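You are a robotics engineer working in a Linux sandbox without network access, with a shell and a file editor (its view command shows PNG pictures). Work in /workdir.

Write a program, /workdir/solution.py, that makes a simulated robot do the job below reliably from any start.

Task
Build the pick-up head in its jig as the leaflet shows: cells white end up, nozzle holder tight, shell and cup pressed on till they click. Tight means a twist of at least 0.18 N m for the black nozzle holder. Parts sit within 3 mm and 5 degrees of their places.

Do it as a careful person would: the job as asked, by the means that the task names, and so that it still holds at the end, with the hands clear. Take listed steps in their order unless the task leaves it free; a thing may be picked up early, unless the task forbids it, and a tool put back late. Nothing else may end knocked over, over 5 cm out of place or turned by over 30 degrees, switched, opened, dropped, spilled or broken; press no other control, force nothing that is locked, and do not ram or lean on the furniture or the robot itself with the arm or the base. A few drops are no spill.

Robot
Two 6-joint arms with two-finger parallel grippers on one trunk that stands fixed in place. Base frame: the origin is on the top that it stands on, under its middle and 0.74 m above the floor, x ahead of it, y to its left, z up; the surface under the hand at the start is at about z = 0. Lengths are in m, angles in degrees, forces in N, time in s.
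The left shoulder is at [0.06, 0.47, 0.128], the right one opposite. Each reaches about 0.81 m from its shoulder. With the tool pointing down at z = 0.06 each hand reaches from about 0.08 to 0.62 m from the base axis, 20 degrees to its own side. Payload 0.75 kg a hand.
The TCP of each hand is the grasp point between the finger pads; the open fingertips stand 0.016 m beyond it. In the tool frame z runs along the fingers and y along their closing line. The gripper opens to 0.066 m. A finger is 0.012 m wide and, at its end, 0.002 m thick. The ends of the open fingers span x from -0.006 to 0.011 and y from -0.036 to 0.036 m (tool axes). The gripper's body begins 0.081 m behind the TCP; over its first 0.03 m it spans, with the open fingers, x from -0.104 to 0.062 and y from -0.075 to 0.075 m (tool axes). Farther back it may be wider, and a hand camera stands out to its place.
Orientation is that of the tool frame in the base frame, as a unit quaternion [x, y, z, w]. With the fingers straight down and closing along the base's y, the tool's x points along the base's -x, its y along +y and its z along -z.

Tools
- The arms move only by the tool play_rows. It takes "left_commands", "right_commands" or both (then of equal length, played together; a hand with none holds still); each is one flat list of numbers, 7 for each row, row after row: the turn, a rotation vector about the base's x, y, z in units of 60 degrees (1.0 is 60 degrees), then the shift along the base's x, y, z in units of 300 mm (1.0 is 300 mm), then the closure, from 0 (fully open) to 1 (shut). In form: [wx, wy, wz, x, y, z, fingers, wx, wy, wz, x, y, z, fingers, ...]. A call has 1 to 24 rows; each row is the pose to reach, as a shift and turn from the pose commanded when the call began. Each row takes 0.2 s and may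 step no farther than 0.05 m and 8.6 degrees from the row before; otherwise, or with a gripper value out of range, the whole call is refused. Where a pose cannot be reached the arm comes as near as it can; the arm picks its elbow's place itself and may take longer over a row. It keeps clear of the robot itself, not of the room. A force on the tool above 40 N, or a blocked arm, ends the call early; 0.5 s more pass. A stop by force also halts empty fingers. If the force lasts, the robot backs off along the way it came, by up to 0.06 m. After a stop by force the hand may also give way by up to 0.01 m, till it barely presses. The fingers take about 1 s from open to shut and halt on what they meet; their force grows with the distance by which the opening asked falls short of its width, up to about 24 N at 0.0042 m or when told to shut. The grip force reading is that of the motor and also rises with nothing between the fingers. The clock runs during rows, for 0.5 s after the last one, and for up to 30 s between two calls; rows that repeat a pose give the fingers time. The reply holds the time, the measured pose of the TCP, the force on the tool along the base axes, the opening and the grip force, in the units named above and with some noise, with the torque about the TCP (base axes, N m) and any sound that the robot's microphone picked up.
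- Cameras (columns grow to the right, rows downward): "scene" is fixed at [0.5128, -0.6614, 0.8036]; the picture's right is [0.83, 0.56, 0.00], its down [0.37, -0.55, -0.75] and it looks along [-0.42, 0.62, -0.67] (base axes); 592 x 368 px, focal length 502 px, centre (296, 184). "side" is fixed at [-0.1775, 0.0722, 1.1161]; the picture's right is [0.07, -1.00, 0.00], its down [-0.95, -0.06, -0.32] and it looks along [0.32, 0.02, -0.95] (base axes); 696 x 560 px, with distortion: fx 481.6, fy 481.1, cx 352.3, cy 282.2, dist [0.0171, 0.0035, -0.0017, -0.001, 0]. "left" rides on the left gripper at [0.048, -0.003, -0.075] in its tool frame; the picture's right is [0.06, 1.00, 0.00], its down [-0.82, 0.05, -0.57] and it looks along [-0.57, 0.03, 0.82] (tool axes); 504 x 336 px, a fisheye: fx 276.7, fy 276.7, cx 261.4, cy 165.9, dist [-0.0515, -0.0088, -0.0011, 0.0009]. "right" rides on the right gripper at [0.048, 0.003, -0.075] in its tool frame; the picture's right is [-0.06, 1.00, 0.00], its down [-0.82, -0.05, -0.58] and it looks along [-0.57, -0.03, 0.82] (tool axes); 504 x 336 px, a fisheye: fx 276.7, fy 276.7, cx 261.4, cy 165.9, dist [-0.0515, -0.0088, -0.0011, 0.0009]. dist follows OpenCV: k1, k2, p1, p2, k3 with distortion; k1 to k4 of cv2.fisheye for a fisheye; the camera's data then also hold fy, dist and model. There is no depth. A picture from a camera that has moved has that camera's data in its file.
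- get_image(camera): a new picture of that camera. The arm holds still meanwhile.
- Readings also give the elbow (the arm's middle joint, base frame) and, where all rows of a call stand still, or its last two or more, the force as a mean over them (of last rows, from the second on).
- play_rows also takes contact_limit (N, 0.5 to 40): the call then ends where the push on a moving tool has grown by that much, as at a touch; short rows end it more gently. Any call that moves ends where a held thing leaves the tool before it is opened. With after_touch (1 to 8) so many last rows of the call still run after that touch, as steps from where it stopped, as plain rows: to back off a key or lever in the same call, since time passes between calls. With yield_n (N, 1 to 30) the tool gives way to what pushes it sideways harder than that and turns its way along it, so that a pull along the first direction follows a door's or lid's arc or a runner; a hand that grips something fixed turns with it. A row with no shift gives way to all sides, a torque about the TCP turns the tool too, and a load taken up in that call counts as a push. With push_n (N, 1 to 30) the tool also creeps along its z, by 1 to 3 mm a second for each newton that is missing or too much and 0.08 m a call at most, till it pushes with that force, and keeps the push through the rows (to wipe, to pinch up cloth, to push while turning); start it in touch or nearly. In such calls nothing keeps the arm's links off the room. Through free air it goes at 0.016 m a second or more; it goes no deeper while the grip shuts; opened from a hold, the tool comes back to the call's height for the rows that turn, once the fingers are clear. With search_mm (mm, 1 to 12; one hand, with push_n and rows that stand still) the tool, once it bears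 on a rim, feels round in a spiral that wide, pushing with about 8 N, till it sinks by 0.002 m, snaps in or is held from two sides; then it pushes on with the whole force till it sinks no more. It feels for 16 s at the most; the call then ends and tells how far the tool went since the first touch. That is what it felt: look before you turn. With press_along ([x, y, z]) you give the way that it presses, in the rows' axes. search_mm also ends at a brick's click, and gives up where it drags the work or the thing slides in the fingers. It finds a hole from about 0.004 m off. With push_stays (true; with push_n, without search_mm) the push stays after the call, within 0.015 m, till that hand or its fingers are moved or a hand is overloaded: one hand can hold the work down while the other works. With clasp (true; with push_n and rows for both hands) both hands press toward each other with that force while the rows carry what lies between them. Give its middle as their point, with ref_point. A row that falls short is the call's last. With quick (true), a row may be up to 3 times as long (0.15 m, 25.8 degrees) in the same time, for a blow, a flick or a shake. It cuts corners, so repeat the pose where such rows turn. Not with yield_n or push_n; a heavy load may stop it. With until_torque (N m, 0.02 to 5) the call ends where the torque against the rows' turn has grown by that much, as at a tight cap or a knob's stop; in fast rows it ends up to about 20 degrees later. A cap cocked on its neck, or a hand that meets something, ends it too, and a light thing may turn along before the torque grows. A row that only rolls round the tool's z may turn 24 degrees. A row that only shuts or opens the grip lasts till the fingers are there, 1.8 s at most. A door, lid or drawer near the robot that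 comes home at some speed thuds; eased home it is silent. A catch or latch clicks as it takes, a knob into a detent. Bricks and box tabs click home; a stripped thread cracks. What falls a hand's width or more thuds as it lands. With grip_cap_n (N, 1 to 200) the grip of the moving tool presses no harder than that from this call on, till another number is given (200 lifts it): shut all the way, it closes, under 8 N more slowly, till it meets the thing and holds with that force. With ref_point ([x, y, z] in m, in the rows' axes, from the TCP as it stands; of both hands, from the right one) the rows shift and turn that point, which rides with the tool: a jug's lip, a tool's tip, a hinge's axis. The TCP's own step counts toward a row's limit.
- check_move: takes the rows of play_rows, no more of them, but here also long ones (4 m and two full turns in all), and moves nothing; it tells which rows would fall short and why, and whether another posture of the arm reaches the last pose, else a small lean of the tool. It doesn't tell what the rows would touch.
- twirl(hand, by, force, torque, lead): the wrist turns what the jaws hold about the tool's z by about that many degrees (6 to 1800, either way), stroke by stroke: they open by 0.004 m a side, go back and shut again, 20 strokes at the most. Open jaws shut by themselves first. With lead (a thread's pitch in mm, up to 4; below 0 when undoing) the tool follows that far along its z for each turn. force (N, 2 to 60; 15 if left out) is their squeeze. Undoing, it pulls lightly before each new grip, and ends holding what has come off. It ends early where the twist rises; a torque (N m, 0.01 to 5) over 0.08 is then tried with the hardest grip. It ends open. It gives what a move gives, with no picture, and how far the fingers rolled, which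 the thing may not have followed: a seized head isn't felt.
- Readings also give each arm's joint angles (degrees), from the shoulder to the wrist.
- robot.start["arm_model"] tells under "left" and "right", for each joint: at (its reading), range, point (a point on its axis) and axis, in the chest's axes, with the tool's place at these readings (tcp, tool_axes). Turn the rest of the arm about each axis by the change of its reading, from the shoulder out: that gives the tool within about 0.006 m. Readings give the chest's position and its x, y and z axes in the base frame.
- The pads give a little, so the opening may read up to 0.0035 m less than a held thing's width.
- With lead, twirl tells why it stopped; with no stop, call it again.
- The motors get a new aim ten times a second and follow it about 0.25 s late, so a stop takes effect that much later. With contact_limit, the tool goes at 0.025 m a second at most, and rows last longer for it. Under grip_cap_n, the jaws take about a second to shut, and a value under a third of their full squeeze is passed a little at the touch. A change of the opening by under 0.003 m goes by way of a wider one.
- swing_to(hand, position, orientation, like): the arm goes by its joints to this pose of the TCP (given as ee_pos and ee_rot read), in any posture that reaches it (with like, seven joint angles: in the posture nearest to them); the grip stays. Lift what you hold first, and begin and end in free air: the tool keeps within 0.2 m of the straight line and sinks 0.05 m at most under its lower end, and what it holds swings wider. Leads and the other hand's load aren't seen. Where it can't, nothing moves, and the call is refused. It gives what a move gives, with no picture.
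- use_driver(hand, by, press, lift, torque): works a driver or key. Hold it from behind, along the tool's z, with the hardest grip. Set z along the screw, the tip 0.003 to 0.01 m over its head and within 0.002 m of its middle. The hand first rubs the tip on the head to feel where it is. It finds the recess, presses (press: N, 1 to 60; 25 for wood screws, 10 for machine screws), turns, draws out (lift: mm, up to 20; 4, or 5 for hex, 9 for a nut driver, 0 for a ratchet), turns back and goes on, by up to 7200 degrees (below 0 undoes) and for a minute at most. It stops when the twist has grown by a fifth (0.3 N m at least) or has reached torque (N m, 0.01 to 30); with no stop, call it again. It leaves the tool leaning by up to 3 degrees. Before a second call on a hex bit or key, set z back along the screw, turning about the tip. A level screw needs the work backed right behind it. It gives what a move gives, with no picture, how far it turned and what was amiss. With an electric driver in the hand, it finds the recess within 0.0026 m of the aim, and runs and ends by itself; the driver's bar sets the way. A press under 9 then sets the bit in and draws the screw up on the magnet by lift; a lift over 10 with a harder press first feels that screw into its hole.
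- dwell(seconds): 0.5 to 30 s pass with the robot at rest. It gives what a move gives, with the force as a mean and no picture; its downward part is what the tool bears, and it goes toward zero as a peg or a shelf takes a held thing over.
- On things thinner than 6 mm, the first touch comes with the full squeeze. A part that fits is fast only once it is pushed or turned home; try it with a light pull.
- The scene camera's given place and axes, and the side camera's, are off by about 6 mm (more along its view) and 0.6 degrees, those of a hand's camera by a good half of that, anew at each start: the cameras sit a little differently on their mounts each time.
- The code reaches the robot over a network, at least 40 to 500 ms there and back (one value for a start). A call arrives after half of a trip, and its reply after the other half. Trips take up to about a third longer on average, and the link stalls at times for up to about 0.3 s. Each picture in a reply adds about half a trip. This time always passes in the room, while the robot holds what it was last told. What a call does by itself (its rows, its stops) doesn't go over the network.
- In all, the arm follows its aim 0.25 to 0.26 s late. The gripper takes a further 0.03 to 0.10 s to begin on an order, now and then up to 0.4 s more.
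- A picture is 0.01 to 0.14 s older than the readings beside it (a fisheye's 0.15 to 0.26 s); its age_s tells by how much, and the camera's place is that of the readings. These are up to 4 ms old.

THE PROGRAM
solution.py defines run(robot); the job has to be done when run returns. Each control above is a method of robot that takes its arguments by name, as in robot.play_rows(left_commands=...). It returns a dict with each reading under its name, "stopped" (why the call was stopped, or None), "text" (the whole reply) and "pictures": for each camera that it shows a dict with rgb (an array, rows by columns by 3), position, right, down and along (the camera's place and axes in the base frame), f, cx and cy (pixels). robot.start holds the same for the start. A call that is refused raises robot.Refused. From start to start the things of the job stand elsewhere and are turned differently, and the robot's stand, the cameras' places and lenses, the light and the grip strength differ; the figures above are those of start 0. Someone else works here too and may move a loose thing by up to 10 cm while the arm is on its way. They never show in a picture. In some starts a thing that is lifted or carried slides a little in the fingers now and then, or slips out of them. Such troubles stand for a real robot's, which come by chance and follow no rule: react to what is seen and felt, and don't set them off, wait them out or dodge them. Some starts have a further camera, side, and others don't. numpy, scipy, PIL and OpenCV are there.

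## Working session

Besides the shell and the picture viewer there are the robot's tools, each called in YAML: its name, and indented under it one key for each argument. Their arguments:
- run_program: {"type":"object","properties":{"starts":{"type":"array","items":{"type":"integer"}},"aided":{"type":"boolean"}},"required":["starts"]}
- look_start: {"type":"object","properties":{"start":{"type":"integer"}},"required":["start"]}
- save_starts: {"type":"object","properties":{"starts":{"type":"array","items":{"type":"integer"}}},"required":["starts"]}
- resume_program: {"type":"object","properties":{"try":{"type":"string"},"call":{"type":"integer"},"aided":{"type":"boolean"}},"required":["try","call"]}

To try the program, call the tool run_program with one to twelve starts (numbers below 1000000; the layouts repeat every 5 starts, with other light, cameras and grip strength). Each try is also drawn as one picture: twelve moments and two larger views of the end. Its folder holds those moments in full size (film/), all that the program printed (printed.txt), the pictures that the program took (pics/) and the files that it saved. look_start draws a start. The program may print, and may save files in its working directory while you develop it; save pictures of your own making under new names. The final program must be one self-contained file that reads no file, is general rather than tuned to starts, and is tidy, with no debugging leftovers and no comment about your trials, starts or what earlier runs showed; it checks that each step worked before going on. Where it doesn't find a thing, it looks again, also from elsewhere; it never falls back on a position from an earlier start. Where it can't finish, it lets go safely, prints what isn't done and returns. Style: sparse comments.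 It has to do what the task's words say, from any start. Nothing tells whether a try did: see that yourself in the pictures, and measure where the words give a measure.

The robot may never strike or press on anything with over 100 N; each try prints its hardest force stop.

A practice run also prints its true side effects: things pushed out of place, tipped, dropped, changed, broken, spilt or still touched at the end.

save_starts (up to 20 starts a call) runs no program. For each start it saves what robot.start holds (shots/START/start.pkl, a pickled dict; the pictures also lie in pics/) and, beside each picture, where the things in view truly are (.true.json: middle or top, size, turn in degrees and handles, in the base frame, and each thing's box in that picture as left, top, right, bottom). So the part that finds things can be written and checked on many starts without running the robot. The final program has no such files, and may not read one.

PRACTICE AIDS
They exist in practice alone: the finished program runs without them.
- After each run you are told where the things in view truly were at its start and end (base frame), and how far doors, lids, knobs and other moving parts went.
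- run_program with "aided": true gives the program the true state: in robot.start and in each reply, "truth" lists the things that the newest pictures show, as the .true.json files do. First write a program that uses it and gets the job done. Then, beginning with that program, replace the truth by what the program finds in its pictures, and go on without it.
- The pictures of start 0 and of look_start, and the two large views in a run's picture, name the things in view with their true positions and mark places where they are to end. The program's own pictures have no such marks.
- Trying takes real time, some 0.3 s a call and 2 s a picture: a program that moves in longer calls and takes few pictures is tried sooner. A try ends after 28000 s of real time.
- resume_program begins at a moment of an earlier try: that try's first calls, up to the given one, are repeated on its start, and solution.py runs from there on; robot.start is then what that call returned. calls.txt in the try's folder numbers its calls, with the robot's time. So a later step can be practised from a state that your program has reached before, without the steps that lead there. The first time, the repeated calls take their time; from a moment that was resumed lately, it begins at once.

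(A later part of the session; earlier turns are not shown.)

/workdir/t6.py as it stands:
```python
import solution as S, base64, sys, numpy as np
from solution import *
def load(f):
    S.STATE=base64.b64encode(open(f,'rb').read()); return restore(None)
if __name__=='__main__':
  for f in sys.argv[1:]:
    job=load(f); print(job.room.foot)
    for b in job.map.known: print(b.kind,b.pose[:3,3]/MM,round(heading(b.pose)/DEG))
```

```bash
cd /workdir; cat src/e_map.py; cat src/z_dev.py; cat x_all.py
```

```text
def spread(shift, lift, tilt, turn):
    """Standard deviations of a nudge, from mm and degrees."""
    return np.array([shift * MM, shift * MM, lift * MM, tilt * DEG, tilt * DEG, turn * DEG])


SLACK = spread(0.8, 0.8, 0.25, 0.25)
JITTER = spread(0.15, 0.15, 0.07, 0.07)
ARM_ERRORS = np.r_[np.full(6, 3 * DEG), np.full(3, 2.5 * MM), SLACK]
ROUND = ("rest", "cell", "pump", "filter", "seal ring", "nozzle holder", "cup")
ALL_ROUND = np.arange(0, 360, 5) * DEG
# Shares of a body's edges that match a picture.
SEEN, SURE = 0.45, 0.65
Fit = namedtuple("Fit", "share edges info pull")


class Body:
    """A thing of the job; place is its pose on the bench or, while it is held, in the hand."""

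    def __init__(self, kind, place=None):
        self.kind, self.solids, self.place = kind, SHAPES[kind], place
        self.holder = self.slot = None
        self.taken = self.seated = self.clicked = self.fallen = False
        self.relays, self.missed, self.bad_holds = 0, 0, []
        self.height = max(s.z1 for s in self.solids)
        self.radius = max(np.hypot(*(s.half + abs(s.at))) + max(s.r, s.radius(s.z1)) for s in self.solids)
        self.pose = place

    @property
    def middle(self):
        return apply(self.pose, UP * self.height / 2)

    def stances(self):
        """The ways it can rest on the table: upright, on its side and on its head."""
        side = max(s.r + s.half[0] for s in self.solids)
        lying = frame(UP * side, rot([0, np.pi / 2, 0])) @ frame(-UP * self.height / 2)
        ways = [np.eye(4), lying, frame(UP * self.height, rot([0, np.pi, 0]))]
        return ways[:{"seal ring": 1, "cup": 3}.get(self.kind, 2)]

    def turns(self):
        return ALL_ROUND[::2 if self.kind in ROUND else 18]

    def distance(self, X):
        X = apply(inv(self.pose), X)
        return np.min([s.distance(X) for s in self.solids], 0)

    def leeway(self, along, across):
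        """The doubt that comes of sliding, by so many mm, along the bench or the pads and across them."""
        if self.holder is None:
            return np.diag((spread(1, 1, 4, 2) * along if self.fallen else spread(along, across, across, along)) ** 2)
        root = lever(self.place[:3, 3]) * [along * MM, across * MM, along * MM, across * 2 * DEG, along * 1.5 * DEG, across * 2 * DEG]
        return root @ root.T


class Map:
    """A Kalman filter over the poses of the bodies and the errors of the arms."""

    def __init__(self, arms, bodies):
        self.arms, self.bodies = arms, bodies
        for i, arm in enumerate(arms):
            arm.slot, arm.last_look = np.arange(15) + 15 * i, arm.q
        for i, body in enumerate(bodies):
            body.slot = np.arange(6) + 15 * len(arms) + 6 * i
        self.P = np.diag(np.r_[np.tile(ARM_ERRORS, len(arms)), np.zeros(6 * len(bodies))] ** 2)
        self.random = np.random.default_rng(0)

    @property
    def known(self):
        return [b for b in self.bodies if b.place is not None]

    def refresh(self, view=None):
        for body in self.known:
            hand = body.holder
            body.pose = body.place if hand is None else hand.true_pose(view.q if view and view.arm is hand else hand.q) @ body.place
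        if view:
            view.pose = view.arm.true_pose(view.q) @ view.arm.mount

    def hand_rows(self, arm, q, point):
        """How a point that rides on the hand is nudged by the state."""
        T, J = arm.forward(q + arm.offsets)
        G = np.zeros((6, len(self.P)))
        G[:, arm.slot] = lever(point - T[:3, 3]) @ np.c_[J, np.eye(6)[:, :3], np.eye(6)]
        return G

    def body_rows(self, body, point):
        G = np.zeros((6, len(self.P)))
        G[:, body.slot] = lever(point - body.pose[:3, 3])
        return G

    def put(self, body, place, sigma, rows=None, holder=None):
        """Sets a body down anew; rows tell how its pose hangs on the rest of the state."""
        body.place, body.holder = place, holder
        rows = np.zeros((6, len(self.P))) if rows is None else rows
        cross = rows @ self.P
        own = cross @ rows.T + np.diag(sigma ** 2)
        self.P[body.slot], self.P[:, body.slot] = cross, cross.T
        self.P[np.ix_(body.slot, body.slot)] = own
        self.refresh()

    def put_on(self, body, parent, offset, sigma):
        pose = parent.pose @ offset
        self.put(body, pose, sigma, self.body_rows(parent, pose[:3, 3]))

    def loosen(self, body, along, across):
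        self.P[np.ix_(body.slot, body.slot)] += body.leeway(along, across)

    def forget(self, body):
        body.place = body.holder = None

    def nudge(self, d, view):
        for arm in self.arms:
            e = d[arm.slot]
            arm.offsets, arm.shift, arm.slack = arm.offsets + e[:6], arm.shift + e[6:9], arm.slack + e[9:]
        for body in self.known:
            body.place = nudged(body.place, d[body.slot])
        self.refresh(view)

    def enter(self, view):
        """Lets the arm's slack wander as far as it has moved, and places the view."""
        arm = view.arm
        kept = np.exp(-np.linalg.norm((view.q - arm.last_look) * [1, 1, 1, 1, 1, 0.5]) / (70 * DEG))
        slot, arm.last_look, arm.slack = arm.slot[9:], view.q, arm.slack * kept
        self.P[slot] *= kept
        self.P[:, slot] *= kept
        self.P[slot, slot] += (1 - kept ** 2) * SLACK ** 2 + JITTER ** 2
        arm.mask_fingers(view)
        view.balance(arm.cast)
        self.refresh(view)

    def seen_rows(self, view, body):
        """How the state nudges a body as this camera sees it."""
        origin = body.pose[:3, 3]
        G = self.body_rows(body, origin)
        if body.holder is view.arm:
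            return np.kron(np.eye(2), view.arm.true_pose(view.q)[:3, :3]) @ G
        return G - self.hand_rows(view.arm, view.q, origin)

    def best_guess(self, view, body, doubt, others=()):
        """The nudge, among those that the doubt allows, that lays the body's edges best on the picture."""
        edges = Edges(view, body, self.known + list(others), 4.0)
        if len(edges) < 6:
            return np.zeros(6), None
        values, vectors = np.linalg.eigh(doubt)
        root = vectors * np.sqrt(values.clip(0))
        X, t = edges.placed(body.pose)
        blur = np.sqrt(((view.slopes(X, view.normals(X, t)[1], body.pose[:3, 3]) @ root) ** 2).sum(1).mean())
        best, reach, count = np.zeros(6), 1.6, int(np.clip(25 * blur ** 2, 40, 2000))
        while True:
            trials = best + reach * np.vstack([np.zeros(6), self.random.normal(size=(count, 6))])
            scores = edges.agreement(body.pose, trials @ root.T, float(np.clip(blur * reach / 4, 1.6, 3)))
            k = (scores - 0.004 * (trials ** 2).sum(1)).argmax()
            best, reach, count = trials[k], reach / 3, 150
            if blur * reach < 0.6:
                return root @ best, scores[k]

    def fit(self, view, body, doubt):
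        """Fits a body to a view, within the doubt about its pose. Gives None if too little of it shows."""
        d, score = self.best_guess(view, body, doubt)
        if score is None:
            return None
        if score < 0.25:
            return Fit(0.0, 0, None, None)
        expected = body.pose
        for width in (3.0, 2.0, 2.0):
            body.pose = nudged(expected, d)
            edges = Edges(view, body, self.known)
            body.pose = expected
            if len(edges) < 10:
                return None
            target, n, merit = edges.measure(nudged(expected, d), width)
            # Blur and shade move all the edges of a solid in or out by a part of a pixel.
            swell = (edges.source[:, None] == np.arange(len(body.solids))) * edges.outward[:, None]
            grown = np.zeros(len(body.solids))
            for _ in range(3):
                pose = nudged(expected, d)
                X = edges.placed(pose)[0]
                miss = ((target - view.project(X)) * n).sum(1)
                J = view.slopes(X, n, pose[:3, 3])
                weight = merit / (1 + ((miss - swell @ grown) / (0.3 * width)) ** 2) * min(3.0, 120 / len(edges))
                K = np.c_[J, swell]
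                A, b = K.T @ (K * weight[:, None]), K.T @ (weight * (miss + J @ d))
                own = np.linalg.inv(A[6:, 6:] + np.eye(len(grown)) / 0.4 ** 2)
                info, pull = A[:6, :6] - A[:6, 6:] @ own @ A[6:, :6], b[:6] - A[:6, 6:] @ own @ b[6:]
                gain = np.linalg.inv(np.eye(6) + info @ doubt)
                d = doubt @ gain @ pull
                grown = own @ (b[6:] - A[6:, :6] @ d)
        share = ((merit > 0) & (abs(miss - swell @ grown) < 1)).mean()
        return Fit(share if d @ gain @ pull < 45 else min(share, 0.4), len(edges), gain @ info, gain @ pull)

    def track(self, view, body):
        """Corrects the map by one body in a view. Gives the share of its edges that match."""
        G = self.seen_rows(view, body)
        fit = self.fit(view, body, G @ self.P @ G.T)
        if fit is None:
            return None
        for slide, doubtful, sure in [] if body.seated else [(3, 0.8, 0.6), (10, SEEN, 0.7)][:1 + (body.holder is not None)]:
            if fit.share < doubtful:
                wider = self.P.copy()
                wider[np.ix_(body.slot, body.slot)] += body.leeway(slide, 0.3)
                moved = self.fit(view, body, G @ wider @ G.T)
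                if moved and moved.edges > 20 and moved.share > max(fit.share + 0.15, sure):
                    fit, self.P = moved, wider
        if fit.share >= SEEN:
            cross = self.P @ G.T
            self.P = self.P - cross @ fit.info @ cross.T
            self.P = (self.P + self.P.T) / 2
            self.nudge(cross @ fit.pull, view)
        return fit.share

    def observe(self, view):
        """Updates the map from all that a view shows; view.match tells how well each body was seen."""
        self.enter(view)
        view.match = {}
        eye = view.pose[:3, 3]
        near = [b for b in self.known if np.linalg.norm(b.middle - eye) < 0.42 and b.holder in (None, view.arm) and b.kind != "rest"]
        for body in sorted(near, key=lambda b: (b.holder is None, -b.radius / np.linalg.norm(b.middle - eye))):
            if body.holder is None:
                self.loosen(body, 0.05, 0.005)
            view.match[body] = self.track(view, body)
            if view.match[body] is not None:
                body.missed = (body.missed + 1) * (view.match[body] < SEEN)
        return view

    def choose(self, view, body, parent, guesses):
        """Tries places of a body on a parent, each with its doubt, and keeps the one that the view shows."""
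        merits = []
        for place, sigma in guesses:
            self.put_on(body, parent, place, sigma)
            self.refresh(view)
            G = self.seen_rows(view, body)
            fit = self.fit(view, body, G @ self.P @ G.T)
            merits.append(fit.share * fit.edges / (fit.edges + 10) if fit else 0)
        say('  merits', np.array(merits))
        self.put_on(body, parent, *guesses[np.argmax(merits)])
        self.refresh(view)
        if (self.track(view, body) or 0) < 0.5:
            self.forget(body)
        return body.place is not None

    def discover(self, view, group, stances, allowed):
        """Seeks a group of bodies, given with their offsets, all over a view. Gives a score and a pose."""
        self.refresh(view)
        found = []
        for stance in stances:
            stand_ins = [Body(b.kind, stance @ offset) for b, offset in group]
            kind = stand_ins[0].kind
            count = None if abs(stance[2, 2]) < 0.5 else 1 if kind in ROUND else 18 if kind == "shell" else None
            for pose in candidates(view, stand_ins, ALL_ROUND[:count], allowed):
                scores = []
                for stand_in in stand_ins:
                    stand_in.pose = pose @ stand_in.place
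                for stand_in in stand_ins:
                    if stand_in.kind != "rest":
                        scores.append(self.best_guess(view, stand_in, np.diag(spread(3, 3, 1, 3) ** 2), stand_ins)[1])
                if scores[0] is not None:
                    found.append((np.mean([0.3 if s is None else s for s in scores]), pose @ stance))
        return max(found, key=lambda f: f[0], default=(0, None))


def surface(bodies, margin=0.009):
    """Points on the bodies and on the table round them, as seen from above and sorted by material."""
    reach = max(np.linalg.norm(b.middle[:2]) + max(b.radius, b.height / 2) for b in bodies) + margin
    steps = np.arange(-reach, reach, 0.0015)
    grid = np.stack(np.meshgrid(steps, steps, [0.0]), -1).reshape(-1, 3)
    eye = 5 * UP
    rays = unit(grid - eye)
    depth, material = -eye[2] / rays[:, 2], np.zeros(len(grid), int)
    for body in bodies:
        for solid in body.solids:
            d = solid.cast(apply(inv(body.pose), eye), rays @ body.pose[:3, :3])[0]
            material[d < depth], depth = solid.material, np.minimum(d, depth)
    X = eye + rays * depth[:, None]
    outside = cv2.distanceTransform((material == 0).reshape(len(steps), -1).astype(np.uint8), cv2.DIST_L2, 3).ravel() * 0.0015
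    wanted = (material > 0) | (abs(outside - 0.8 * margin) < 0.2 * margin)
    groups = [np.flatnonzero(wanted & (material == m)) for m in sorted(set(material), key=lambda m: m == 0)]
    return [(X[g[np.linspace(0, len(g) - 1, 23).astype(int)]], material[g[0]]) for g in groups if len(g) > 4]


def candidates(view, bodies, yaws, allowed, count=4):
    """The places on the table where bodies that are posed about the origin look most like what the view shows."""
    groups = surface(bodies)
    pitch = 0.005 if len(bodies) > 1 else 0.003
    spots = np.stack(np.meshgrid(np.arange(-0.25, 0.37, pitch), np.arange(-0.43, 0.43, pitch), [0.0]), -1)[:, :, 0]
    points = np.vstack([np.c_[X, np.full(len(X), m)] for X, m in groups if m])
    key = points[np.linalg.norm(points[:, :2], axis=1).argmin()]
    uv, eye = view.project(spots + UP * key[2]), view.pose[:3, 3]
    alike = np.max([likeness(view.sample(view.tones, uv), m) for _, m in groups if m], 0)
    spots = spots[(alike > 0.15) & view.sees(uv) & allowed(spots) & (np.linalg.norm(spots - eye, axis=-1) < 1.5 * eye[2])]
    poses = np.c_[np.repeat(spots, len(yaws), 0), np.tile(yaws, len(spots))]
    score = np.zeros(len(poses))
    for part, size in ((slice(0, 23, 6), 3000), (slice(None), 300)):
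        score[:] = 0
        for X, material in groups if len(poses) else []:
            c, s = np.cos(poses[:, 3:]), np.sin(poses[:, 3:])
            x, y, z = X[part].T
            uv = view.project(poses[:, None, :3] + np.stack([c * x - s * y, s * x + c * y, z + 0 * c], -1))
            seen = view.sees(uv)
            score += np.log(((likeness(view.sample(view.tones, uv), material) * seen).sum(1) + 0.02 * len(x))
                            / (seen.sum(1) + 0.2 * len(x))) / len(groups)
        order = np.argsort(-score)[:size]
        poses, score = poses[order], score[order]
    picked = []
    for pose in poses[score > np.log(0.2)]:
        if len(picked) < count and all(np.linalg.norm(pose[:2] - p[:2]) > 0.012 or abs(wrap(pose[3] - p[3])) > 0.6 for p in picked):
            picked.append(pose)
    return [standing(x, y, yaw) for x, y, _, yaw in picked]


import pickle, time
np.set_printoptions(suppress=True, precision=2, linewidth=200)
U6 = np.array([MM] * 3 + [DEG] * 3)
LOG = []
def overlay(view, bodies, s=2):
    im = cv2.resize(view.rgb[:, :, ::-1], None, fx=s, fy=s, interpolation=cv2.INTER_CUBIC)
    for b in bodies:
        if np.linalg.norm(b.middle - view.pose[:3, 3]) > 0.45: continue
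        E = Edges(view, b, bodies)
        if not len(E): continue
        q, n, wt = E.measure(b.pose, 2); uv = view.project(E.placed(b.pose)[0]); r = abs(((uv - q) * n).sum(1))
        for p, a, c in zip(uv, wt, r): cv2.circle(im, tuple(np.round((p + .5) * s - .5).astype(int)), 1, (0, 0, 255) if a == 0 else (0, 255, 0) if c < .7 else (0, 255, 255), -1)
    return im
class Tap:
    def __init__(s, r): s.r = r; s.start = r.start; s.Refused = r.Refused
    def __getattr__(s, name):
        def call(**k):
            out = getattr(s.r, name)(**k); LOG.append((name, k, out)); return out
        return call

OUT = []
def say(*a):
    OUT.append(' '.join(str(x) for x in a)); open('say.txt', 'w').write('\n'.join(OUT) + '\n')
_look = Job.look
def look(self, arm, *a, **k):
    before = arm.pose
    v = _look(self, arm, *a, **k); n = sum(l[0] == 'get_image' for l in LOG)
    cv2.imwrite(f'o{n:03d}.jpg', overlay(v, self.map.known))
    say(f' look{n} c{len(LOG)}', gap(arm.pose, before) / U6, ' '.join(f'{b.kind[:4]}:{m:.2f}' for b, m in v.match.items() if m is not None), '' if not arm.load else f'held {arm.load.place[:3, 3] / MM} {arm.load.place[:2, 2] / DEG}')
    return v
Job.look = look
def tail(r):
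    return str(r['stopped']) + ' | ' + ' / '.join(l for l in r['text'].split('\n') if not l.startswith(('left_', 'right_', 'chest', 't:', 'left joints', 'right joints')))
import io, base64
STATE = None
class _P(pickle.Pickler):
    def persistent_id(s, o):
        if isinstance(o, Tap): return 'robot'
        if isinstance(o, View): return 'none'
        if isinstance(o, type) and o.__name__ in ('Job', 'Arm', 'Map', 'Body', 'Room', 'Seat'): return o.__name__
        if isinstance(o, list):
            for k, v in SHAPES.items():
                if o is v: return 'S' + k
def checkpoint(job, name):
    for a in job.arms: a.reply = {k: v for k, v in a.reply.items() if k != 'pictures'}
    _P(open(f'state_{name}.pkl', 'wb')).dump(job); say('== checkpoint', name, 'call', len(LOG), 't', LOG[-1][2].get('t') if LOG else 0)
def restore(tap):
    class U(pickle.Unpickler):
        def persistent_load(s, i): return tap if i == 'robot' else None if i == 'none' else globals()[i] if i in ('Job', 'Arm', 'Map', 'Body', 'Room', 'Seat') else SHAPES[i[1:]]
    job = U(io.BytesIO(base64.b64decode(STATE))).load()
    for b in job.map.bodies:
        for k, v in vars(Body(b.kind)).items(): vars(b).setdefault(k, v)
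    for a in job.arms: vars(a).setdefault('caution', 0.0); vars(a).setdefault('elbow_room', 0.112); vars(a).setdefault('cast', np.array([0.2, -0.01, 0]))
    if not hasattr(job.room, 'side'): job.room.side, job.room.foot = 1, job.room.foot - 0.06
    return job
def truth(name):
    return [(t['centre'], t['tilt']) for t in LOG[-1][2].get('truth', []) if name in t['name']]
def resync(job, robot):
    for a in job.arms:
        a.read(robot.start); T = a.forward(a.q)[0]
        a.read(a.call('swing_to', hand=a.name, position=T[:3, 3].tolist(), orientation=Rotation.from_matrix(T[:3, :3]).as_quat().tolist())); a.aim = T
_run = run
def run(robot):
    tap = Tap(robot)
    try:
        if STATE:
            job = restore(tap)
            try: job.build(); print('done')
            except Trouble as e: print('TROUBLE', e); say('TROUBLE', e)
            job.withdraw()
        else: _run(tap)
        for a in ('left', 'right'): tap.get_image(camera=a)
    finally: pickle.dump((robot.start, LOG), open('log.pkl', 'wb'))
```

```bash
cd /workdir; cat src/d_arm.py; cat src/c_view.py | head -60
```

```text
DOWN = np.diag([-1.0, 1.0, -1.0])
JOINTS = [0, 1, 3, 4, 5, 6]
STIFFNESS = np.array([300, 300, 300, 40, 40, 40])
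FULL_OPENING = 0.066
TIP = 0.0165
# The left finger's outline in tool axes, from its pad: outer edge, end, inner edge, then the linkage behind.
FINGER = np.array([[18.7, 21.6, -30], [9.7, 0.2, 16.8], [-0.4, -0.1, 16.1], [-21, 5.7, -40],
                   [-27, 7, -55], [-30, 60, -60], [24, 40, -52], [27, 25, -38]]) * MM


class Trouble(Exception):
    pass


class Arm:
    """Moves one arm by its joints, and keeps the model of where its hand truly is."""

    def __init__(self, robot, name, heard):
        self.robot, self.name, self.heard = robot, name, heard
        model, chest = robot.start["arm_model"][name], np.array(robot.start["chest position"])
        self.points = np.array(model["point"])[JOINTS] + chest
        self.shoulder = self.points[1]
        self.side = np.sign(self.shoulder[1])
        # The right arm counts some joints the other way round.
        self.sense = np.array([self.side, 1, 1, self.side, 1, self.side])
        self.home = np.radians(model["at"])[JOINTS] * self.sense
        self.limits = np.radians(model["range"])[JOINTS]
        self.axes = unit(np.array(model["axis"])[JOINTS]) * self.sense[:, None]
        self.tool = frame(model["tcp"] + chest, Rotation.from_matrix(np.array(model["tool_axes"]).T).as_matrix())
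        self.offsets, self.shift, self.slack = np.zeros(6), np.zeros(3), np.zeros(6)
        self.closure, self.load, self.bias, self.caution = 0.0, None, np.zeros(6), 0.0
        self.cast, self.elbow_room = np.zeros(3), 0.112
        self.read(robot.start)
        self.aim = self.forward(self.q)[0]
        camera = inv(self.aim) @ View(robot.start["pictures"][name]).pose
        self.mount = frame([0.048, -0.003 * self.side, -0.075], camera[:3, :3])
        # Rows count from the commanded pose, which this makes known.
        self.read(robot.swing_to(hand=name, position=robot.start[name + "_ee_pos"], orientation=robot.start[name + "_ee_rot"],
                                 like=robot.start[name + "_joint angles"]))

    def read(self, reply):
        self.reply = reply
        pose = frame(reply[self.name + "_ee_pos"], Rotation.from_quat(reply[self.name + "_ee_rot"]).as_matrix())
        self.q = self.inverse(pose, np.radians(reply[self.name + "_joint angles"])[JOINTS] * self.sense)[0]
        self.opening = reply[self.name + "_opening"]
        self.force = np.array(reply[self.name + "_wrist_force"])

    def chain(self, q):
        """The tool's pose, and a point and a direction for the axis of each joint."""
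        T, points, axes = np.eye(4), [], []
        for angle, point, axis in zip(q - self.home, self.points, self.axes):
            points.append(apply(T, point)), axes.append(T[:3, :3] @ axis)
            R = rot(axis * angle)
            T = T @ frame(point - R @ point, R)
        return T @ self.tool, np.array(points), np.array(axes)

    def forward(self, q):
        T, points, axes = self.chain(q)
        return T, np.vstack([np.cross(axes, T[:3, 3] - points).T, axes.T])

    def inverse(self, pose, q):
        for _ in range(30):
            T, J = self.forward(q)
            miss = gap(pose, T)
            if abs(miss).max() < 1e-6:
                break
            step = np.linalg.solve(J.T @ J + 1e-6 * np.eye(6), J.T @ miss)
            q = q + step * min(1, 0.5 / abs(step).max())
        return q, abs(miss).max() < 1e-4

    def true_pose(self, q):
        return nudged(self.forward(q + self.offsets)[0], self.slack + np.r_[self.shift, 0, 0, 0])

    @property
    def pose(self):
        return self.true_pose(self.q)

    @property
    def clicked(self):
        return self.heard[-1:] in (["snap"], ["click"])

    @property
    def popped(self):
        """Whether a catch has come open and has not been heard to take again."""
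        return self.heard[-1:] == ["pop"]

    def listen(self):
        self.heard[:] = ["pop"] * self.popped

    def joints_for(self, pose, near=None):
        """The joint readings at which the hand truly has this pose; None if it is out of reach."""
        if near is None:
            away = pose[:3, 3] - self.shoulder
            swing = -np.arctan2(away[1], away[0])
            near = np.array([swing, 0.2, 1.8, 0, 1.2, wrap(swing + np.arctan2(-pose[0, 1], pose[1, 1]))])
        q, found = self.inverse(nudged(pose, -self.slack - np.r_[self.shift, 0, 0, 0]), near + self.offsets)
        q = q - self.offsets
        inside = (q > self.limits[:, 0] + 3 * DEG).all() and (q < self.limits[:, 1] - 3 * DEG).all()
        return q if found and inside and q[2] > 22 * DEG else None

    def line(self, start, end, step):
        """Joint readings along a straight line between two sets of them."""
        a, b = self.forward(start)[0], self.forward(end)[0]
        count = int(max(np.linalg.norm(b[:3, 3] - a[:3, 3]) / step, abs(end - start)[[0, 3, 4, 5]].max() / (6 * DEG),
                        abs((end - start) @ [1, 0, 0, 0, 0, -1]) / (7 * DEG))) + 1
        path = []
        for t in np.arange(1, count + 1) / count:
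            q = start + t * (end - start)
            path.append(self.inverse(frame(a[:3, 3] + t * (b - a)[:3, 3], self.forward(q)[0][:3, :3]), q)[0])
        return path

    def call(self, tool, **arguments):
        try:
            reply = getattr(self.robot, tool)(**arguments)
        except self.robot.Refused as refusal:
            raise Trouble(f"the robot refused ({refusal})")
        self.heard += re.findall("snap|click|pop", " ".join(s for s in reply["text"].splitlines() if s.startswith("heard")))
        return reply

    def play(self, aims, **options):
        """Sends poses, as the readings would give them, for the motors to aim at."""
        rows = [np.r_[d[3:] / (60 * DEG), d[:3] / 0.3, self.closure] for d in (gap(T, self.aim) for T in aims)]
        self.read(self.call("play_rows", **{self.name + "_commands": np.ravel(rows).tolist()}, **options))
        self.aim = aims[-1]
        if self.reply["stopped"]:
            self.aim = self.resting_aim()
        elif "short by" in self.reply["text"]:
            self.fall_short()
        return not self.reply["stopped"]

    def resting_aim(self):
        return self.forward(self.q + self.lead(self.q))[0]

    def fall_short(self):
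        self.aim, self.caution = self.resting_aim(), self.caution + 0.003
        raise Trouble(f"the {self.name} arm fell short")

    def move(self, aims):
        if not self.play(aims + aims[-1:]):
            raise Trouble(f"the {self.name} arm was stopped ({self.reply['stopped']})")
        # Small shortfalls are not reported, but they add up and show in the wrist.
        if abs(self.inverse(self.aim, self.q)[0] - self.q)[4] > 3 * DEG:
            self.fall_short()

    def dwell(self):
        self.read(self.call("dwell", seconds=1))

    def lead(self, q, way=0):
        """How far the aims must lie from these joint readings to make up for weight, and for friction in a move."""
        reach = np.linalg.norm((self.forward(q)[0][:3, 3] - self.shoulder)[:2])
        sag = np.array([0, 0.1 + 1.7 * reach, 0.52, 0, 0, 0])
        friction = np.array([0.13, 1.7 * reach, 0.4 + 0.4 * reach, 0.07, 0.22, 0.1])
        return (way * friction - sag) * DEG - self.bias

    def follow(self, path, trust=0.0):
        """Goes through these joint readings. In free air, the share `trust` of the miss at the end is learnt."""
        aim, last, way, aims = self.inverse(self.aim, self.q)[0], self.q, np.zeros(6), [self.aim]
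        for q in path:
            moving = abs(q - last) > 0.1 * DEG
            way, last = np.where(moving, np.sign(q - last), way), np.where(moving, q, last)
            aim = np.where(way != 0, q + self.lead(q, way), aim)
            before = aims[-1]
            d = gap(self.forward(aim)[0], before)
            parts = int(max(np.linalg.norm(d[:3]) / 0.048, np.linalg.norm(d[3:]) / (8.4 * DEG))) + 1
            aims += [nudged(before, d * k / parts) for k in range(1, parts + 1)]
        for k in range(1, len(aims), 20):
            self.move(aims[k:k + 20])
        self.bias = self.bias + trust * (self.q - path[-1]).clip(-DEG, DEG)

    def reach(self, pose, near):
        q = self.joints_for(pose, near)
        if q is None:
            raise Trouble(f"the {self.name} arm cannot reach {pose[:3, 3].round(3)}")
        return q

    def glide(self, pose, step=0.03):
        self.follow(self.line(self.q, self.reach(pose, self.q), step))

    def shove(self, d):
        """Nudges the aim. Small steps one way are followed far better than a move there and back."""
        count = int(np.clip(np.linalg.norm(d[:3]) / 0.005 + 1, 2, 20))
        self.move([nudged(self.aim, d * k / count) for k in range(1, count + 1)])

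    def sink(self, pose, tolerance=MM):
        """Comes down on a pose through free air, in steps that each take up a part of the miss."""
        for _ in range(14):
            miss = gap(pose, self.pose)
            if self.force[2] > 8:
                break
            say('  sink', -miss / U6, self.force)
            if miss[2] > -0.8 * tolerance and np.hypot(*miss[:2]) < tolerance:
                return True
            step = 0.6 * miss
            step[2] = min(0.65 * miss[2] + 0.8 * max(np.hypot(*miss[:2]) - tolerance, 0), -0.3 * MM)
            self.shove(step)
        return False

    def lean_on(self, point, force):
        """Makes the soft joints press straight down on a point with about this much more force."""
        T, J = self.forward(self.q + self.offsets)
        q = self.inverse(self.aim, self.q)[0] - force * (lever(point - T[:3, 3]) @ J)[2] / STIFFNESS
        self.play([self.forward(q)[0]] * 2)

    def feel(self, width, force):
        """Lets the robot feel round for the hole under what the hand holds, and push it in."""
        self.play([self.aim] * 2, push_n=force, search_mm=width / MM, press_along=[0, 0, -1])
        say('  feel', tail(self.reply))
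        self.aim = self.resting_aim()

    def relax(self):
        """Sets the aim so that the arm hardly presses, and does not creep upward."""
        self.play([raised(self.resting_aim(), -MM)] * 2)

    def roll(self, angle, step=8 * DEG, **options):
        """Turns the hand about its own axis. False if that is stopped."""
        pieces = int(abs(angle) / (20 * step)) + 1
        count = int(abs(angle) / pieces / step) + 1
        turns = [standing(0, 0, angle / pieces * k / count) for k in range(1, count + 1)]
        return all(self.play([self.aim @ turn for turn in turns], **options) for _ in range(pieces))

    def twist(self, count=3):
        """The mean torque against a roll that does up a screw."""
        readings = []
        for _ in range(count):
            self.play([self.aim])
            readings.append(-np.dot(self.reply[self.name + "_wrist_torque"], self.forward(self.q)[0][:3, 2]))
        return np.mean(readings)

    def grip(self, opening, force=200):
        self.closure = float(np.clip(1 - opening / FULL_OPENING, 0, 1))
        self.play([self.aim] * 3, grip_cap_n=force)

    def picture(self):
        view = View(self.call("get_image", camera=self.name)["pictures"][self.name])
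        view.arm, view.q, view.opening = self, self.q, self.opening
        return view

    def fingers(self, opening):
        return [(FINGER + [0, opening / 2, 0]) * [1, s, 1] for s in (-1, 1)]

    def mask_fingers(self, view):
        mask = np.zeros_like(view.clear)
        for corners in self.fingers(view.opening):
            X = np.linspace(corners, np.roll(corners, -1, 0), 6).transpose(1, 0, 2).reshape(-1, 3)
            cv2.fillPoly(mask, [view.pixels(apply(inv(self.mount), X)).round().astype(np.int32)], 1)
        mask[300:] = mask[170:, :100] = mask[170:, 420:] = 1
        view.clear[cv2.dilate(mask, np.ones((7, 7))) > 0] = 0

    def find_cast(self, views):
        """Finds the camera's colour cast from the strip of table between the arms."""
        spots = np.stack(np.meshgrid(np.arange(-0.02, 0.16, 0.005), np.arange(0.05, 0.33, 0.005) * self.side, [0.0]), -1)
        tones = []
        for view in views:
            self.mask_fingers(view)
            uv = view.project(spots)
            tones.append(view.sample(view.tones, uv)[view.sees(uv)])
        self.cast = np.median(np.vstack(tones), 0) - PLAIN_TABLE

    def calibrate(self, views):
        """Finds how the camera sits on the hand from where the fingers' edges show."""
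        spans = [(0, np.linspace(0.3, 0.95, 14)), (1, np.linspace(0.2, 0.8, 6)), (2, np.linspace(0.04, 0.7, 16))]
        X, t = (np.vstack(part) for part in zip(*[
            (c[i] + (c[i + 1] - c[i]) * along[:, None], np.tile(unit(c[i + 1] - c[i]) * s, (len(along), 1)))
            for s, c in zip((-1, 1), self.fingers(views[0].opening)) for i, along in spans]))
        shades, lens = [view.smooth.mean(-1) for view in views], views[0]
        lens.pose = self.mount
        # The fingers are what stays dark in every view.
        lightest, shifts = np.log(np.max(shades, 0) + 10), np.mgrid[-16:17, -16:17, -16:17].reshape(3, -1).T * MM
        uv, n = lens.project(X - shifts[:, None]), lens.normals(X, t)[1]
        rise = (lens.sample(lightest, uv + 3 * n) - lens.sample(lightest, uv - 3 * n)).clip(-0.5, 0.7)
        d = np.r_[shifts[rise.mean(1).argmax()], 0, 0, 0]
        prior = np.diag(np.r_[4 * MM, 4 * MM, 6 * MM, np.full(3, 0.4 * DEG)] ** -2.0) * 4
        for width in (6, 4, 3, 2, 2):
            lens.pose = nudged(self.mount, d)
            uv, n = lens.normals(X, t)
            s, J = np.arange(-width - 1, width + 1.01, 0.25), -lens.slopes(X, n, lens.pose[:3, 3])
            A, b = prior, -prior @ d
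            for shade in shades:
                line = lens.sample(shade, uv[:, None] + s[:, None] * n[:, None])
                rise = (line[:, 4:] - line[:, :-4]) * (line[:, :-4] < 110)
                weight = (rise - 0.7 * rise.max(1, keepdims=True)).clip(0) * (abs(s[2:-2] - s[2:-2][rise.argmax(1), None]) < 1.3)
                miss = weight @ s[2:-2] / (weight.sum(1) + 1e-9)
                weight = (rise.max(1) > 8) / (1 + (miss / (width / 4)) ** 2) * 2 / width
                A, b = A + J.T @ (J * weight[:, None]), b + J.T @ (weight * miss)
            d = d + np.linalg.solve(A, b)
        say('calibrate', d / U6, np.median(abs(miss)), (abs(miss) < 0.7).mean())
        self.mount = nudged(self.mount, d)
class View:
    """One picture, its lens and the pose of its camera."""

    def __init__(self, picture):
        self.rgb = picture["rgb"]
        axes = np.array([picture["right"], picture["down"], picture["along"]], float).T
        self.pose = frame(picture["position"], Rotation.from_matrix(axes).as_matrix())
        self.focal = np.array([picture["f"], picture.get("fy", picture["f"])])
        self.centre = np.array([picture["cx"], picture["cy"]])
        self.k = np.r_[picture.get("dist", []), np.zeros(5)]
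        self.fisheye = picture.get("model") == "fisheye"
        self.smooth = cv2.GaussianBlur(self.rgb.astype(np.float32), (0, 0), 0.7)
        self.clear = np.zeros(self.rgb.shape[:2], np.uint8)
        self.clear[3:-3, 3:-3] = 1
        if self.fisheye:
            rows, cols = np.indices(self.clear.shape)
            self.clear[np.hypot(cols - self.centre[0], rows - self.centre[1]) > 0.93 * self.focal[0]] = 0
        self.tones = tone(self.smooth)

    def balance(self, cast):
        """Takes the camera's colour cast and the exposure out of the tones, going by the table."""
        off = self.tones[::4, ::4][self.clear[::4, ::4] > 0] - PLAIN_TABLE
        bare = (np.hypot(*(off - cast)[:, 1:].T) < 0.05) & (abs(off - cast)[:, 0] < 0.6)
        self.tones -= (np.median(off[bare], 0) if bare.sum() > 200 else cast).astype(np.float32)

    def pixels(self, X):
        """Pixels of points given in the camera's axes."""
        k = self.k
        if self.fisheye:
            r = np.hypot(X[..., 0], X[..., 1]) + 1e-12
            t = np.minimum(np.arctan2(r, X[..., 2]), 1.4)
            s = t * t
            bent = t * (1 + s * (k[0] + s * (k[1] + s * (k[2] + s * k[3]))))
            return X[..., :2] * (bent / r)[..., None] * self.focal + self.centre
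        x, y = np.moveaxis(X[..., :2] / np.maximum(X[..., 2:], 1e-3), -1, 0)
        s = np.minimum(x * x + y * y, 2)
        g = 1 + s * (k[0] + s * (k[1] + s * k[4]))
        bent = [x * g + 2 * k[2] * x * y + k[3] * (s + 2 * x * x), y * g + k[2] * (s + 2 * y * y) + 2 * k[3] * x * y]
        return np.stack(bent, -1) * self.focal + self.centre

    def project(self, X):
        return self.pixels(apply(inv(self.pose), X))

    def rays(self, uv):
        aim = (np.asarray(uv, float) - self.centre) / self.focal
        m = aim
        for _ in range(6):
            t = np.linalg.norm(m, axis=-1, keepdims=True) + 1e-12
            X = np.concatenate([m * np.sin(t) / t, np.cos(t)] if self.fisheye else [m, np.ones_like(t)], -1)
            m = m + aim - (self.pixels(X) - self.centre) / self.focal
        return unit(X) @ self.pose[:3, :3].T

    def ground(self, uv, z):
        ray, eye = self.rays(uv), self.pose[:3, 3]
        return eye + ray * ((z - eye[2]) / np.minimum(ray[..., 2], -1e-3))[..., None]

    @staticmethod
    def sample(image, uv, mode=cv2.INTER_LINEAR):
        if not uv.size:
            return np.zeros(uv.shape[:-1] + image.shape[2:], image.dtype)
```

```bash
cd /workdir; grep -h "enter " runs/052_start*/say.txt runs/049_start*/say.txt | awk '{ if ($2=="seal"||$2=="nozzle") {k=$2; s=$4; m=$5} else {k=$2; s=$3; m=$4}; printf "%s %.2f %.2f\n", k, s, m}' | sort | awk '{a[$1]=a[$1]" "$2"/"$3} END {for (k in a) print k":"a[k]}'; cat t28.py; cat t47.py
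```

```text
shell: 0.47/0.22 0.50/0.38 0.51/0.28 0.53/0.24 0.55/0.41 0.57/0.37 0.58/0.46 0.59/0.46 0.66/0.47 0.67/0.87 0.69/0.86 0.70/0.31 0.71/0.41 0.72/0.92 0.74/0.67 0.74/0.89 0.75/0.25 0.75/0.88 0.77/0.42 0.77/0.82 0.77/0.90 0.78/0.84 0.78/0.93 0.78/0.96 0.79/0.35 0.79/0.56 0.79/0.69 0.79/0.90 0.80/0.87 0.80/0.91 0.81/0.33 0.81/0.93 0.82/0.78 0.82/0.83 0.82/0.89 0.82/0.92 0.83/0.89 0.83/0.96 0.85/0.88 0.86/0.99 0.86/1.00 0.88/1.00 0.89/1.00
cup: 0.63/0.70 0.72/0.70 0.76/0.64 0.93/1.00 0.94/0.90 0.94/0.90 0.95/0.90 0.95/0.95 0.95/0.95 0.95/0.95 0.95/0.95 0.96/0.79 0.96/0.84 0.96/0.85 0.96/0.90 0.96/0.92 0.96/0.94 0.96/0.95 0.96/0.95 0.97/0.90 0.97/0.90 0.97/0.95 0.97/1.00 0.97/1.00 0.97/1.00
seal: 0.58/0.87 0.62/0.89 0.63/0.90 0.63/0.91 0.65/0.81 0.65/0.90 0.67/0.83 0.68/0.84 0.69/0.87 0.76/0.78 0.77/0.70 0.77/0.77 0.77/0.78 0.77/0.93 0.78/0.71 0.78/0.72 0.78/0.76 0.80/0.78 0.83/0.76 0.89/0.79 0.89/0.81
jig: 0.45/0.85 0.46/0.93 0.50/0.85 0.50/0.93 0.51/0.79 0.53/0.92 0.54/0.75 0.54/0.85 0.57/0.90 0.58/0.77 0.60/0.81 0.61/0.90 0.64/0.83 0.65/0.75 0.65/0.83 0.67/0.93 0.68/0.81 0.68/0.89 0.69/0.86 0.74/0.91
rack: 0.56/0.93 0.59/0.97 0.64/0.83 0.65/0.96 0.67/0.95 0.68/0.97 0.69/0.91 0.70/0.95 0.72/0.99 0.73/0.96 0.73/0.96 0.73/0.97 0.74/0.95 0.77/0.96 0.77/0.96 0.79/0.95 0.79/0.99 0.80/0.94 0.81/0.96 0.83/0.95
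nozzle: 0.59/0.90 0.66/0.77 0.67/0.74 0.67/0.90 0.70/0.72 0.70/0.93 0.71/0.84 0.71/0.90 0.71/0.92 0.73/0.88 0.74/0.92 0.75/0.86 0.75/0.94 0.76/0.92 0.76/0.94 0.77/0.95 0.78/0.90 0.79/0.92 0.79/0.92 0.80/0.89 0.81/0.91
import sys,pickle,time,base64
from solution import *
import solution as S
class End(BaseException): pass
class Replay:
    Refused=type('Refused',(Exception,),{})
    def __init__(s,run,i=0,last=10**6):
        s.start,s.log=pickle.load(open(f'runs/{run}/log.pkl','rb')); s.i=i; s.last=last; s.prev=s.start
    def find(s,f):
        for j in range(s.i,len(s.log)):
            if f(s.log[j]): return j
        raise End
    def before(s):
        j=s.find(lambda l:l[0]=='get_image')
        while s.log[j][0]=='get_image': j-=1
        return s.log[j][2]
    def __getattr__(s,name):
        def call(**k):
            p=s.find(lambda l:l[0]=='get_image')
            if name=='get_image':
                s.i=p+1
                if sum(l[0]=='get_image' for l in s.log[:s.i])>s.last: raise End
                return s.log[p][2]
            g=min([j for j in range(s.i,p) if 'grip_cap_n' in s.log[j][1]]+[p])
            if 'grip_cap_n' in k and g<p: s.i=g+1; s.prev=s.log[g][2]
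            elif s.i<g: s.prev=s.log[s.i][2]; s.i+=1
            return s.prev
        return call
def replay(run,last,state=None,call=0,quiet=('route','sink','step','roll','press','tighten')):
    R=Replay(run,call,last); tap=Tap(R); LOG[:]=R.log[:call]
    S.say=lambda *a: None if any(q in str(a[0]) for q in quiet) else print(*a)
    S.checkpoint=lambda *a: print('==',a[1])
    if not hasattr(Arm,'_p'): Arm._p=Arm.picture
    def picture(a): a.read(R.before()); return a._p()
    Arm.picture=picture
    w=cv2.imwrite; S.cv2.imwrite=lambda f,im:w('tmp/'+f.split('/')[-1],im)
    try:
        if state:
            S.STATE=base64.b64encode(open(f'runs/{run}/state_{state}.pkl','rb').read()); job=restore(tap)
            job.jig.seated=job.plate.seated=True
        else: job=Job(tap); job.survey()
        job.build()
    except End: pass
    finally: S.cv2.imwrite=w
    return job
if __name__=='__main__':
    a=sys.argv; replay(a[1],int(a[2]),*( (a[3],int(a[4])) if len(a)>3 else ()))
import pickle,sys,numpy as np
import solution as S
from solution import *
from t6 import load
job=load('runs/052_start118/state_7.pkl')
start,LOG=pickle.load(open('runs/052_start118/log.pkl','rb'))
arm=job.arms[1]
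for i,(n,k,o) in enumerate(LOG):
    if 'right_ee_pos' not in o: continue
    arm.read(o)
    X,r=hand_balls(arm.pose,arm.opening)
    T,J,_=arm.chain(arm.q+arm.offsets)
    fore=np.linspace(J[2],apply(T,-0.214*UP),8); X=np.vstack([X,fore]); r=np.r_[r,np.full(8,0.045)]
    d=((0.389+0.52*(X[:,2]-0.133))-X[:,0])*0.89
    d=np.sqrt(d.clip(0)**2+(X[:,1]+0.37).clip(0)**2+(X[:,2]-0.266).clip(0)**2)-r
    if d.min()<0.02: print(i,n,round(d.min(),3),d.argmin()-len(d),X[d.argmin()].round(3),o['right_wrist_force'])
```

```bash
cd /workdir; grep -n "enter cup\|^pick cup\|TROUBLE\|MISSED" runs/052_start118/say.txt | head -60; grep -n "leaflet" runs/052_start11[0-9]/say.txt; ls runs/052_start118 | tr '\n' ' ' | cut -c1-1500
```

```text
12:  enter cup 0.721732483370027 0.7 [298.48  12.38   9.  ] [ 0. -0.  1.]
794:pick cup left 13.66 lean 6.000000000000026 yaw 185.1929193705441
818:  enter cup 0.9565640247806462 0.9166666666666666 [ 188.56 -290.56    9.04] [ 0.   -0.05 -1.  ]
819:pick cup right 36.49 lean 130.0 yaw 298.5054670088437
824:pick cup right 7.07 lean 130.0 yaw 93.69169988587383
829:pick cup right 7.22 lean 130.0 yaw 314.14437906925
834:pick cup right 7.11 lean 130.0 yaw 107.51668274374939
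839:pick cup right 7.2 lean 130.0 yaw 323.6243027440581
844:TROUBLE the cup could not be picked up call 995
845:pick cup right 7.16 lean 130.0 yaw 131.00356499258544
850:pick cup right 7.18 lean 130.0 yaw 330.9859082775277
855:pick cup right 7.2 lean 130.0 yaw 118.5197775674721
860:pick cup right 7.22 lean 130.0 yaw 318.9542727240697
865:pick cup right 7.13 lean 130.0 yaw 115.9387804007874
870:pick cup right 7.21 lean 130.0 yaw 314.83563263747516
875:TROUBLE the cup could not be picked up call 1030
876:pick cup right 7.11 lean 130.0 yaw 92.57424805200665
881:pick cup right 7.25 lean 130.0 yaw 312.05916068721217
886:pick cup right 7.14 lean 130.0 yaw 129.46955405469322
891:pick cup right 7.12 lean 130.0 yaw 20.61361389275521
896:pick cup right 7.33 lean 130.0 yaw 300.550672929505
901:pick cup right 7.12 lean 130.0 yaw 107.31545458047701
906:TROUBLE the cup could not be picked up call 1062
907:pick cup right 7.24 lean 130.0 yaw 319.94682690129207
912:pick cup right 7.13 lean 130.0 yaw 109.50573753159765
917:pick cup right 7.21 lean 130.0 yaw 315.09157280301906
922:pick cup right 7.1 lean 130.0 yaw 100.65811690301462
927:pick cup right 7.23 lean 130.0 yaw 316.2991598101013
932:pick cup right 7.12 lean 130.0 yaw 113.34432487297485
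937:TROUBLE the cup could not be picked up call 1097
938:pick cup right 7.23 lean 130.0 yaw 322.524405858405
943:pick cup right 7.15 lean 130.0 yaw 129.93058805328226
957: MISSED [ 1.24  0.97 11.55  1.94  2.3   0.55] 0.0341 [ -1.1 -11.5  21.6]
959:  enter cup 0.9572368386026268 0.8536585365853658 [ 188.1  -293.22    9.  ] [ 0. -0.  1.]
960:pick cup right 0.12 lean 0.0 yaw 79.8625589413057
runs/052_start110/say.txt:23:leaflet 805.7645235474931 1 0.27500000000000013 -0.059999999999999776 -0.10000000000000003
runs/052_start111/say.txt:23:leaflet 1532.5759960645044 1 0.16500000000000006 -0.059999999999999776 0.1499999999999999
runs/052_start112/say.txt:23:leaflet 517.3271899424981 1 0.23000000000000012 0.10000000000000037 0.04999999999999993
runs/052_start113/say.txt:23:leaflet 655.4023602755534 1 0.24000000000000013 0.1400000000000004 -5.551115123125783e-17
runs/052_start114/say.txt:23:leaflet 263.5385283414499 -1 0.27500000000000013 -0.14999999999999986 0.1499999999999999
runs/052_start115/say.txt:23:leaflet 467.7831012820336 1 0.27500000000000013 -0.059999999999999776 -0.10000000000000003
runs/052_start116/say.txt:23:leaflet 1163.4775942765511 1 0.16500000000000006 -0.059999999999999776 0.1499999999999999
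runs/052_start117/say.txt:23:leaflet 506.7172024008254 1 0.23000000000000012 0.10000000000000037 0.04999999999999993
runs/052_start118/say.txt:23:leaflet 308.37763259661625 1 0.2550000000000001 0.1400000000000004 -0.10000000000000003
runs/052_start119/say.txt:23:leaflet 357.4111270414115 -1 0.27500000000000013 -0.14999999999999986 0.1499999999999999
calls.txt film film.png i034.jpg i082.jpg i1160.jpg i1181.jpg i361.jpg i407.jpg i452.jpg i503.jpg i550.jpg i578.jpg i618.jpg i946.jpg log.pkl o011.jpg o012.jpg o013.jpg o014.jpg o015.jpg o016.jpg o017.jpg o018.jpg o019.jpg o020.jpg o021.jpg o022.jpg o023.jpg o024.jpg o025.jpg o026.jpg o027.jpg o028.jpg o029.jpg o030.jpg o031.jpg o032.jpg o033.jpg o034.jpg o035.jpg o036.jpg o037.jpg o038.jpg o039.jpg o040.jpg o041.jpg o042.jpg o043.jpg o044.jpg o045.jpg o046.jpg o047.jpg o048.jpg o049.jpg o050.jpg o051.jpg o052.jpg o053.jpg o054.jpg o055.jpg o056.jpg o057.jpg o058.jpg o059.jpg o060.jpg o061.jpg o062.jpg o063.jpg o064.jpg o065.jpg o066.jpg o067.jpg o068.jpg o069.jpg o070.jpg o071.jpg o072.jpg o073.jpg o074.jpg o075.jpg o076.jpg o077.jpg o078.jpg o079.jpg o080.jpg o081.jpg o082.jpg o083.jpg o084.jpg o085.jpg o086.jpg o087.jpg o088.jpg o089.jpg o090.jpg o091.jpg o092.jpg o093.jpg o094.jpg o095.jpg o096.jpg o097.jpg o098.jpg o099.jpg o100.jpg o101.jpg o102.jpg o103.jpg o104.jpg o105.jpg o106.jpg o107.jpg o108.jpg o109.jpg o110.jpg o111.jpg o112.jpg o113.jpg o114.jpg o115.jpg o116.jpg o117.jpg o118.jpg o119.jpg o120.jpg o121.jpg o122.jpg o123.jpg o124.jpg o125.jpg o126.jpg o127.jpg o128.jpg o129.jpg o130.jpg o131.jpg o132.jpg o133.jpg o134.jpg o135.jpg o136.jpg o137.jpg o138.jpg o139.jpg o140.jpg o141.jpg o142.jpg o143.jpg o144.jpg o145.jpg o146.jpg o147.jpg o148.jpg o149.jpg o150.jpg o151.jpg o152.jpg o153.jpg o154.jpg o155.jpg o156.jpg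 o157.jpg o158.jpg o159.jpg o160.jpg o161.jpg
```

```bash
cd /workdir; sed -n 790,850p runs/052_start118/say.txt | cut -c1-200; sed -n 1,60p src/b_shapes.py | grep -n -i "cup" ; grep -n "cup" src/b_shapes.py
```

```text
 look107 c946 [ 0.39 -0.08 -0.21  0.13 -0.21 -0.25] jig:0.82 rack:0.91 shel:0.50 seal:0.62 filt:0.00 cup:0.00 
  merits [0.79 0.78 0.78 0.28]
 result [ 0.04  0.07  0.06 -0.13  0.3   0.  ] []
== checkpoint 7 call 946 t None
pick cup left 13.66 lean 6.000000000000026 yaw 185.1929193705441
  route 1 [0.3] 16
  route 1 [0.3] 22
 look108 c950 [-0.31  0.1   0.05  0.04  0.19  0.04] jig:0.86 cup:0.00 
 look109 c951 [ 0.1  -0.    0.03 -0.02 -0.    0.  ] jig:0.83 
  route 1 [0.3] 18
 look110 c953 [ 0.08 -0.51  0.06  0.02  0.09  0.07] jig:0.85 shel:0.80 nozz:0.75 seal:0.84 
  route 1 [0.3] 5
 look111 c955 [ 0.11  0.6   0.45  0.01  0.05 -0.05] rack:1.00 jig:0.89 shel:0.74 seal:0.63 nozz:0.85 
  route 1 [0.3] 4
 look112 c957 [-0.02  0.22 -0.27  0.01 -0.01  0.  ] rack:0.99 jig:0.69 shel:0.90 seal:0.64 nozz:0.56 
  route 1 [0.3] 4
 look113 c959 [ 0.01 -0.   -0.14  0.09 -0.08  0.04] rack:0.94 jig:0.78 shel:1.00 
  route 1 [0.3] 20
 look114 c962 [-0.55  0.44 -0.18  0.31  0.18 -0.09] rack:1.00 jig:0.77 shel:0.77 
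  route 1 [0.3] 18
 look115 c964 [ 0.15 -0.33  0.19 -0.33 -0.16  0.  ] rack:0.99 jig:0.82 
  route 1 [0.3] 10
  route 1 [0.3] 13
 look116 c967 [ 0.04  0.08  0.04  0.13 -0.13  0.04] jig:0.79 shel:0.85 seal:0.64 nozz:0.76 
  route 1 [0.3] 5
 look117 c969 [-0.12 -0.42 -0.34 -0.11 -0.04  0.14] jig:0.79 shel:0.77 seal:0.84 nozz:0.78 
  route 1 [0.3] 4
 look118 c971 [ 0.   -0.    0.12  0.01 -0.   -0.02] shel:0.83 seal:0.74 nozz:0.62 
  enter cup 0.9565640247806462 0.9166666666666666 [ 188.56 -290.56    9.04] [ 0.   -0.05 -1.  ]
pick cup right 36.49 lean 130.0 yaw 298.5054670088437
  route 1 [0.3] 18
 look119 c974 [ 0.53 -0.57 -0.14 -0.23 -0.11 -0.03] cup:0.74 
  route 1 [0.3] 5
 look120 c976 [-0.69  0.59 -0.24  0.04  0.02  0.03] cup:0.81 
pick cup right 7.07 lean 130.0 yaw 93.69169988587383
  route 1 [0.3] 17
 look121 c979 [ 0.12 -1.32  0.38 -0.14 -0.06 -0.  ] cup:0.62 
  route 1 [0.3] 3
 look122 c981 [-0.1  -0.11 -0.18  0.03  0.02 -0.01] cup:0.86 
pick cup right 7.22 lean 130.0 yaw 314.14437906925
  route 1 [0.3] 17
 look123 c983 [-0.4   0.77  0.18  0.09  0.04 -0.01] cup:0.93 
  route 1 [0.3] 4
 look124 c985 [-0.84  0.12  0.53 -0.09 -0.14 -0.02] cup:0.72 
pick cup right 7.11 lean 130.0 yaw 107.51668274374939
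  route 1 [0.3] 18
 look125 c988 [ 0.42 -0.14 -0.37  0.05  0.08 -0.  ] cup:0.94 
  route 1 [0.3] 3
 look126 c990 [ 0.01 -0.09 -0.04  0.02  0.02 -0.  ] cup:0.81 
pick cup right 7.2 lean 130.0 yaw 323.6243027440581
  route 1 [0.3] 17
 look127 c993 [-0.17  0.22 -0.01  0.03  0.03 -0.01] cup:0.89 
  route 1 [0.3] 4
 look128 c995 [-0.11 -0.    0.03 -0.02 -0.02 -0.  ] cup:0.86 
TROUBLE the cup could not be picked up call 995
pick cup right 7.16 lean 130.0 yaw 131.00356499258544
  route 1 [0.3] 22
 look129 c1004 [ 0.3  -0.27 -0.03 -0.01 -0.02  0.01] cup:0.67 
  route 1 [0.3] 4
 look130 c1006 [-0.   -0.09 -0.    0.01  0.02 -0.  ] cup:0.86 
pick cup right 7.18 lean 130.0 yaw 330.9859082775277
110:    "cup": [Solid("red", 0, 9.2, 7.55), Solid("red", 9.2, 18, 7.55, 8.85)],
```

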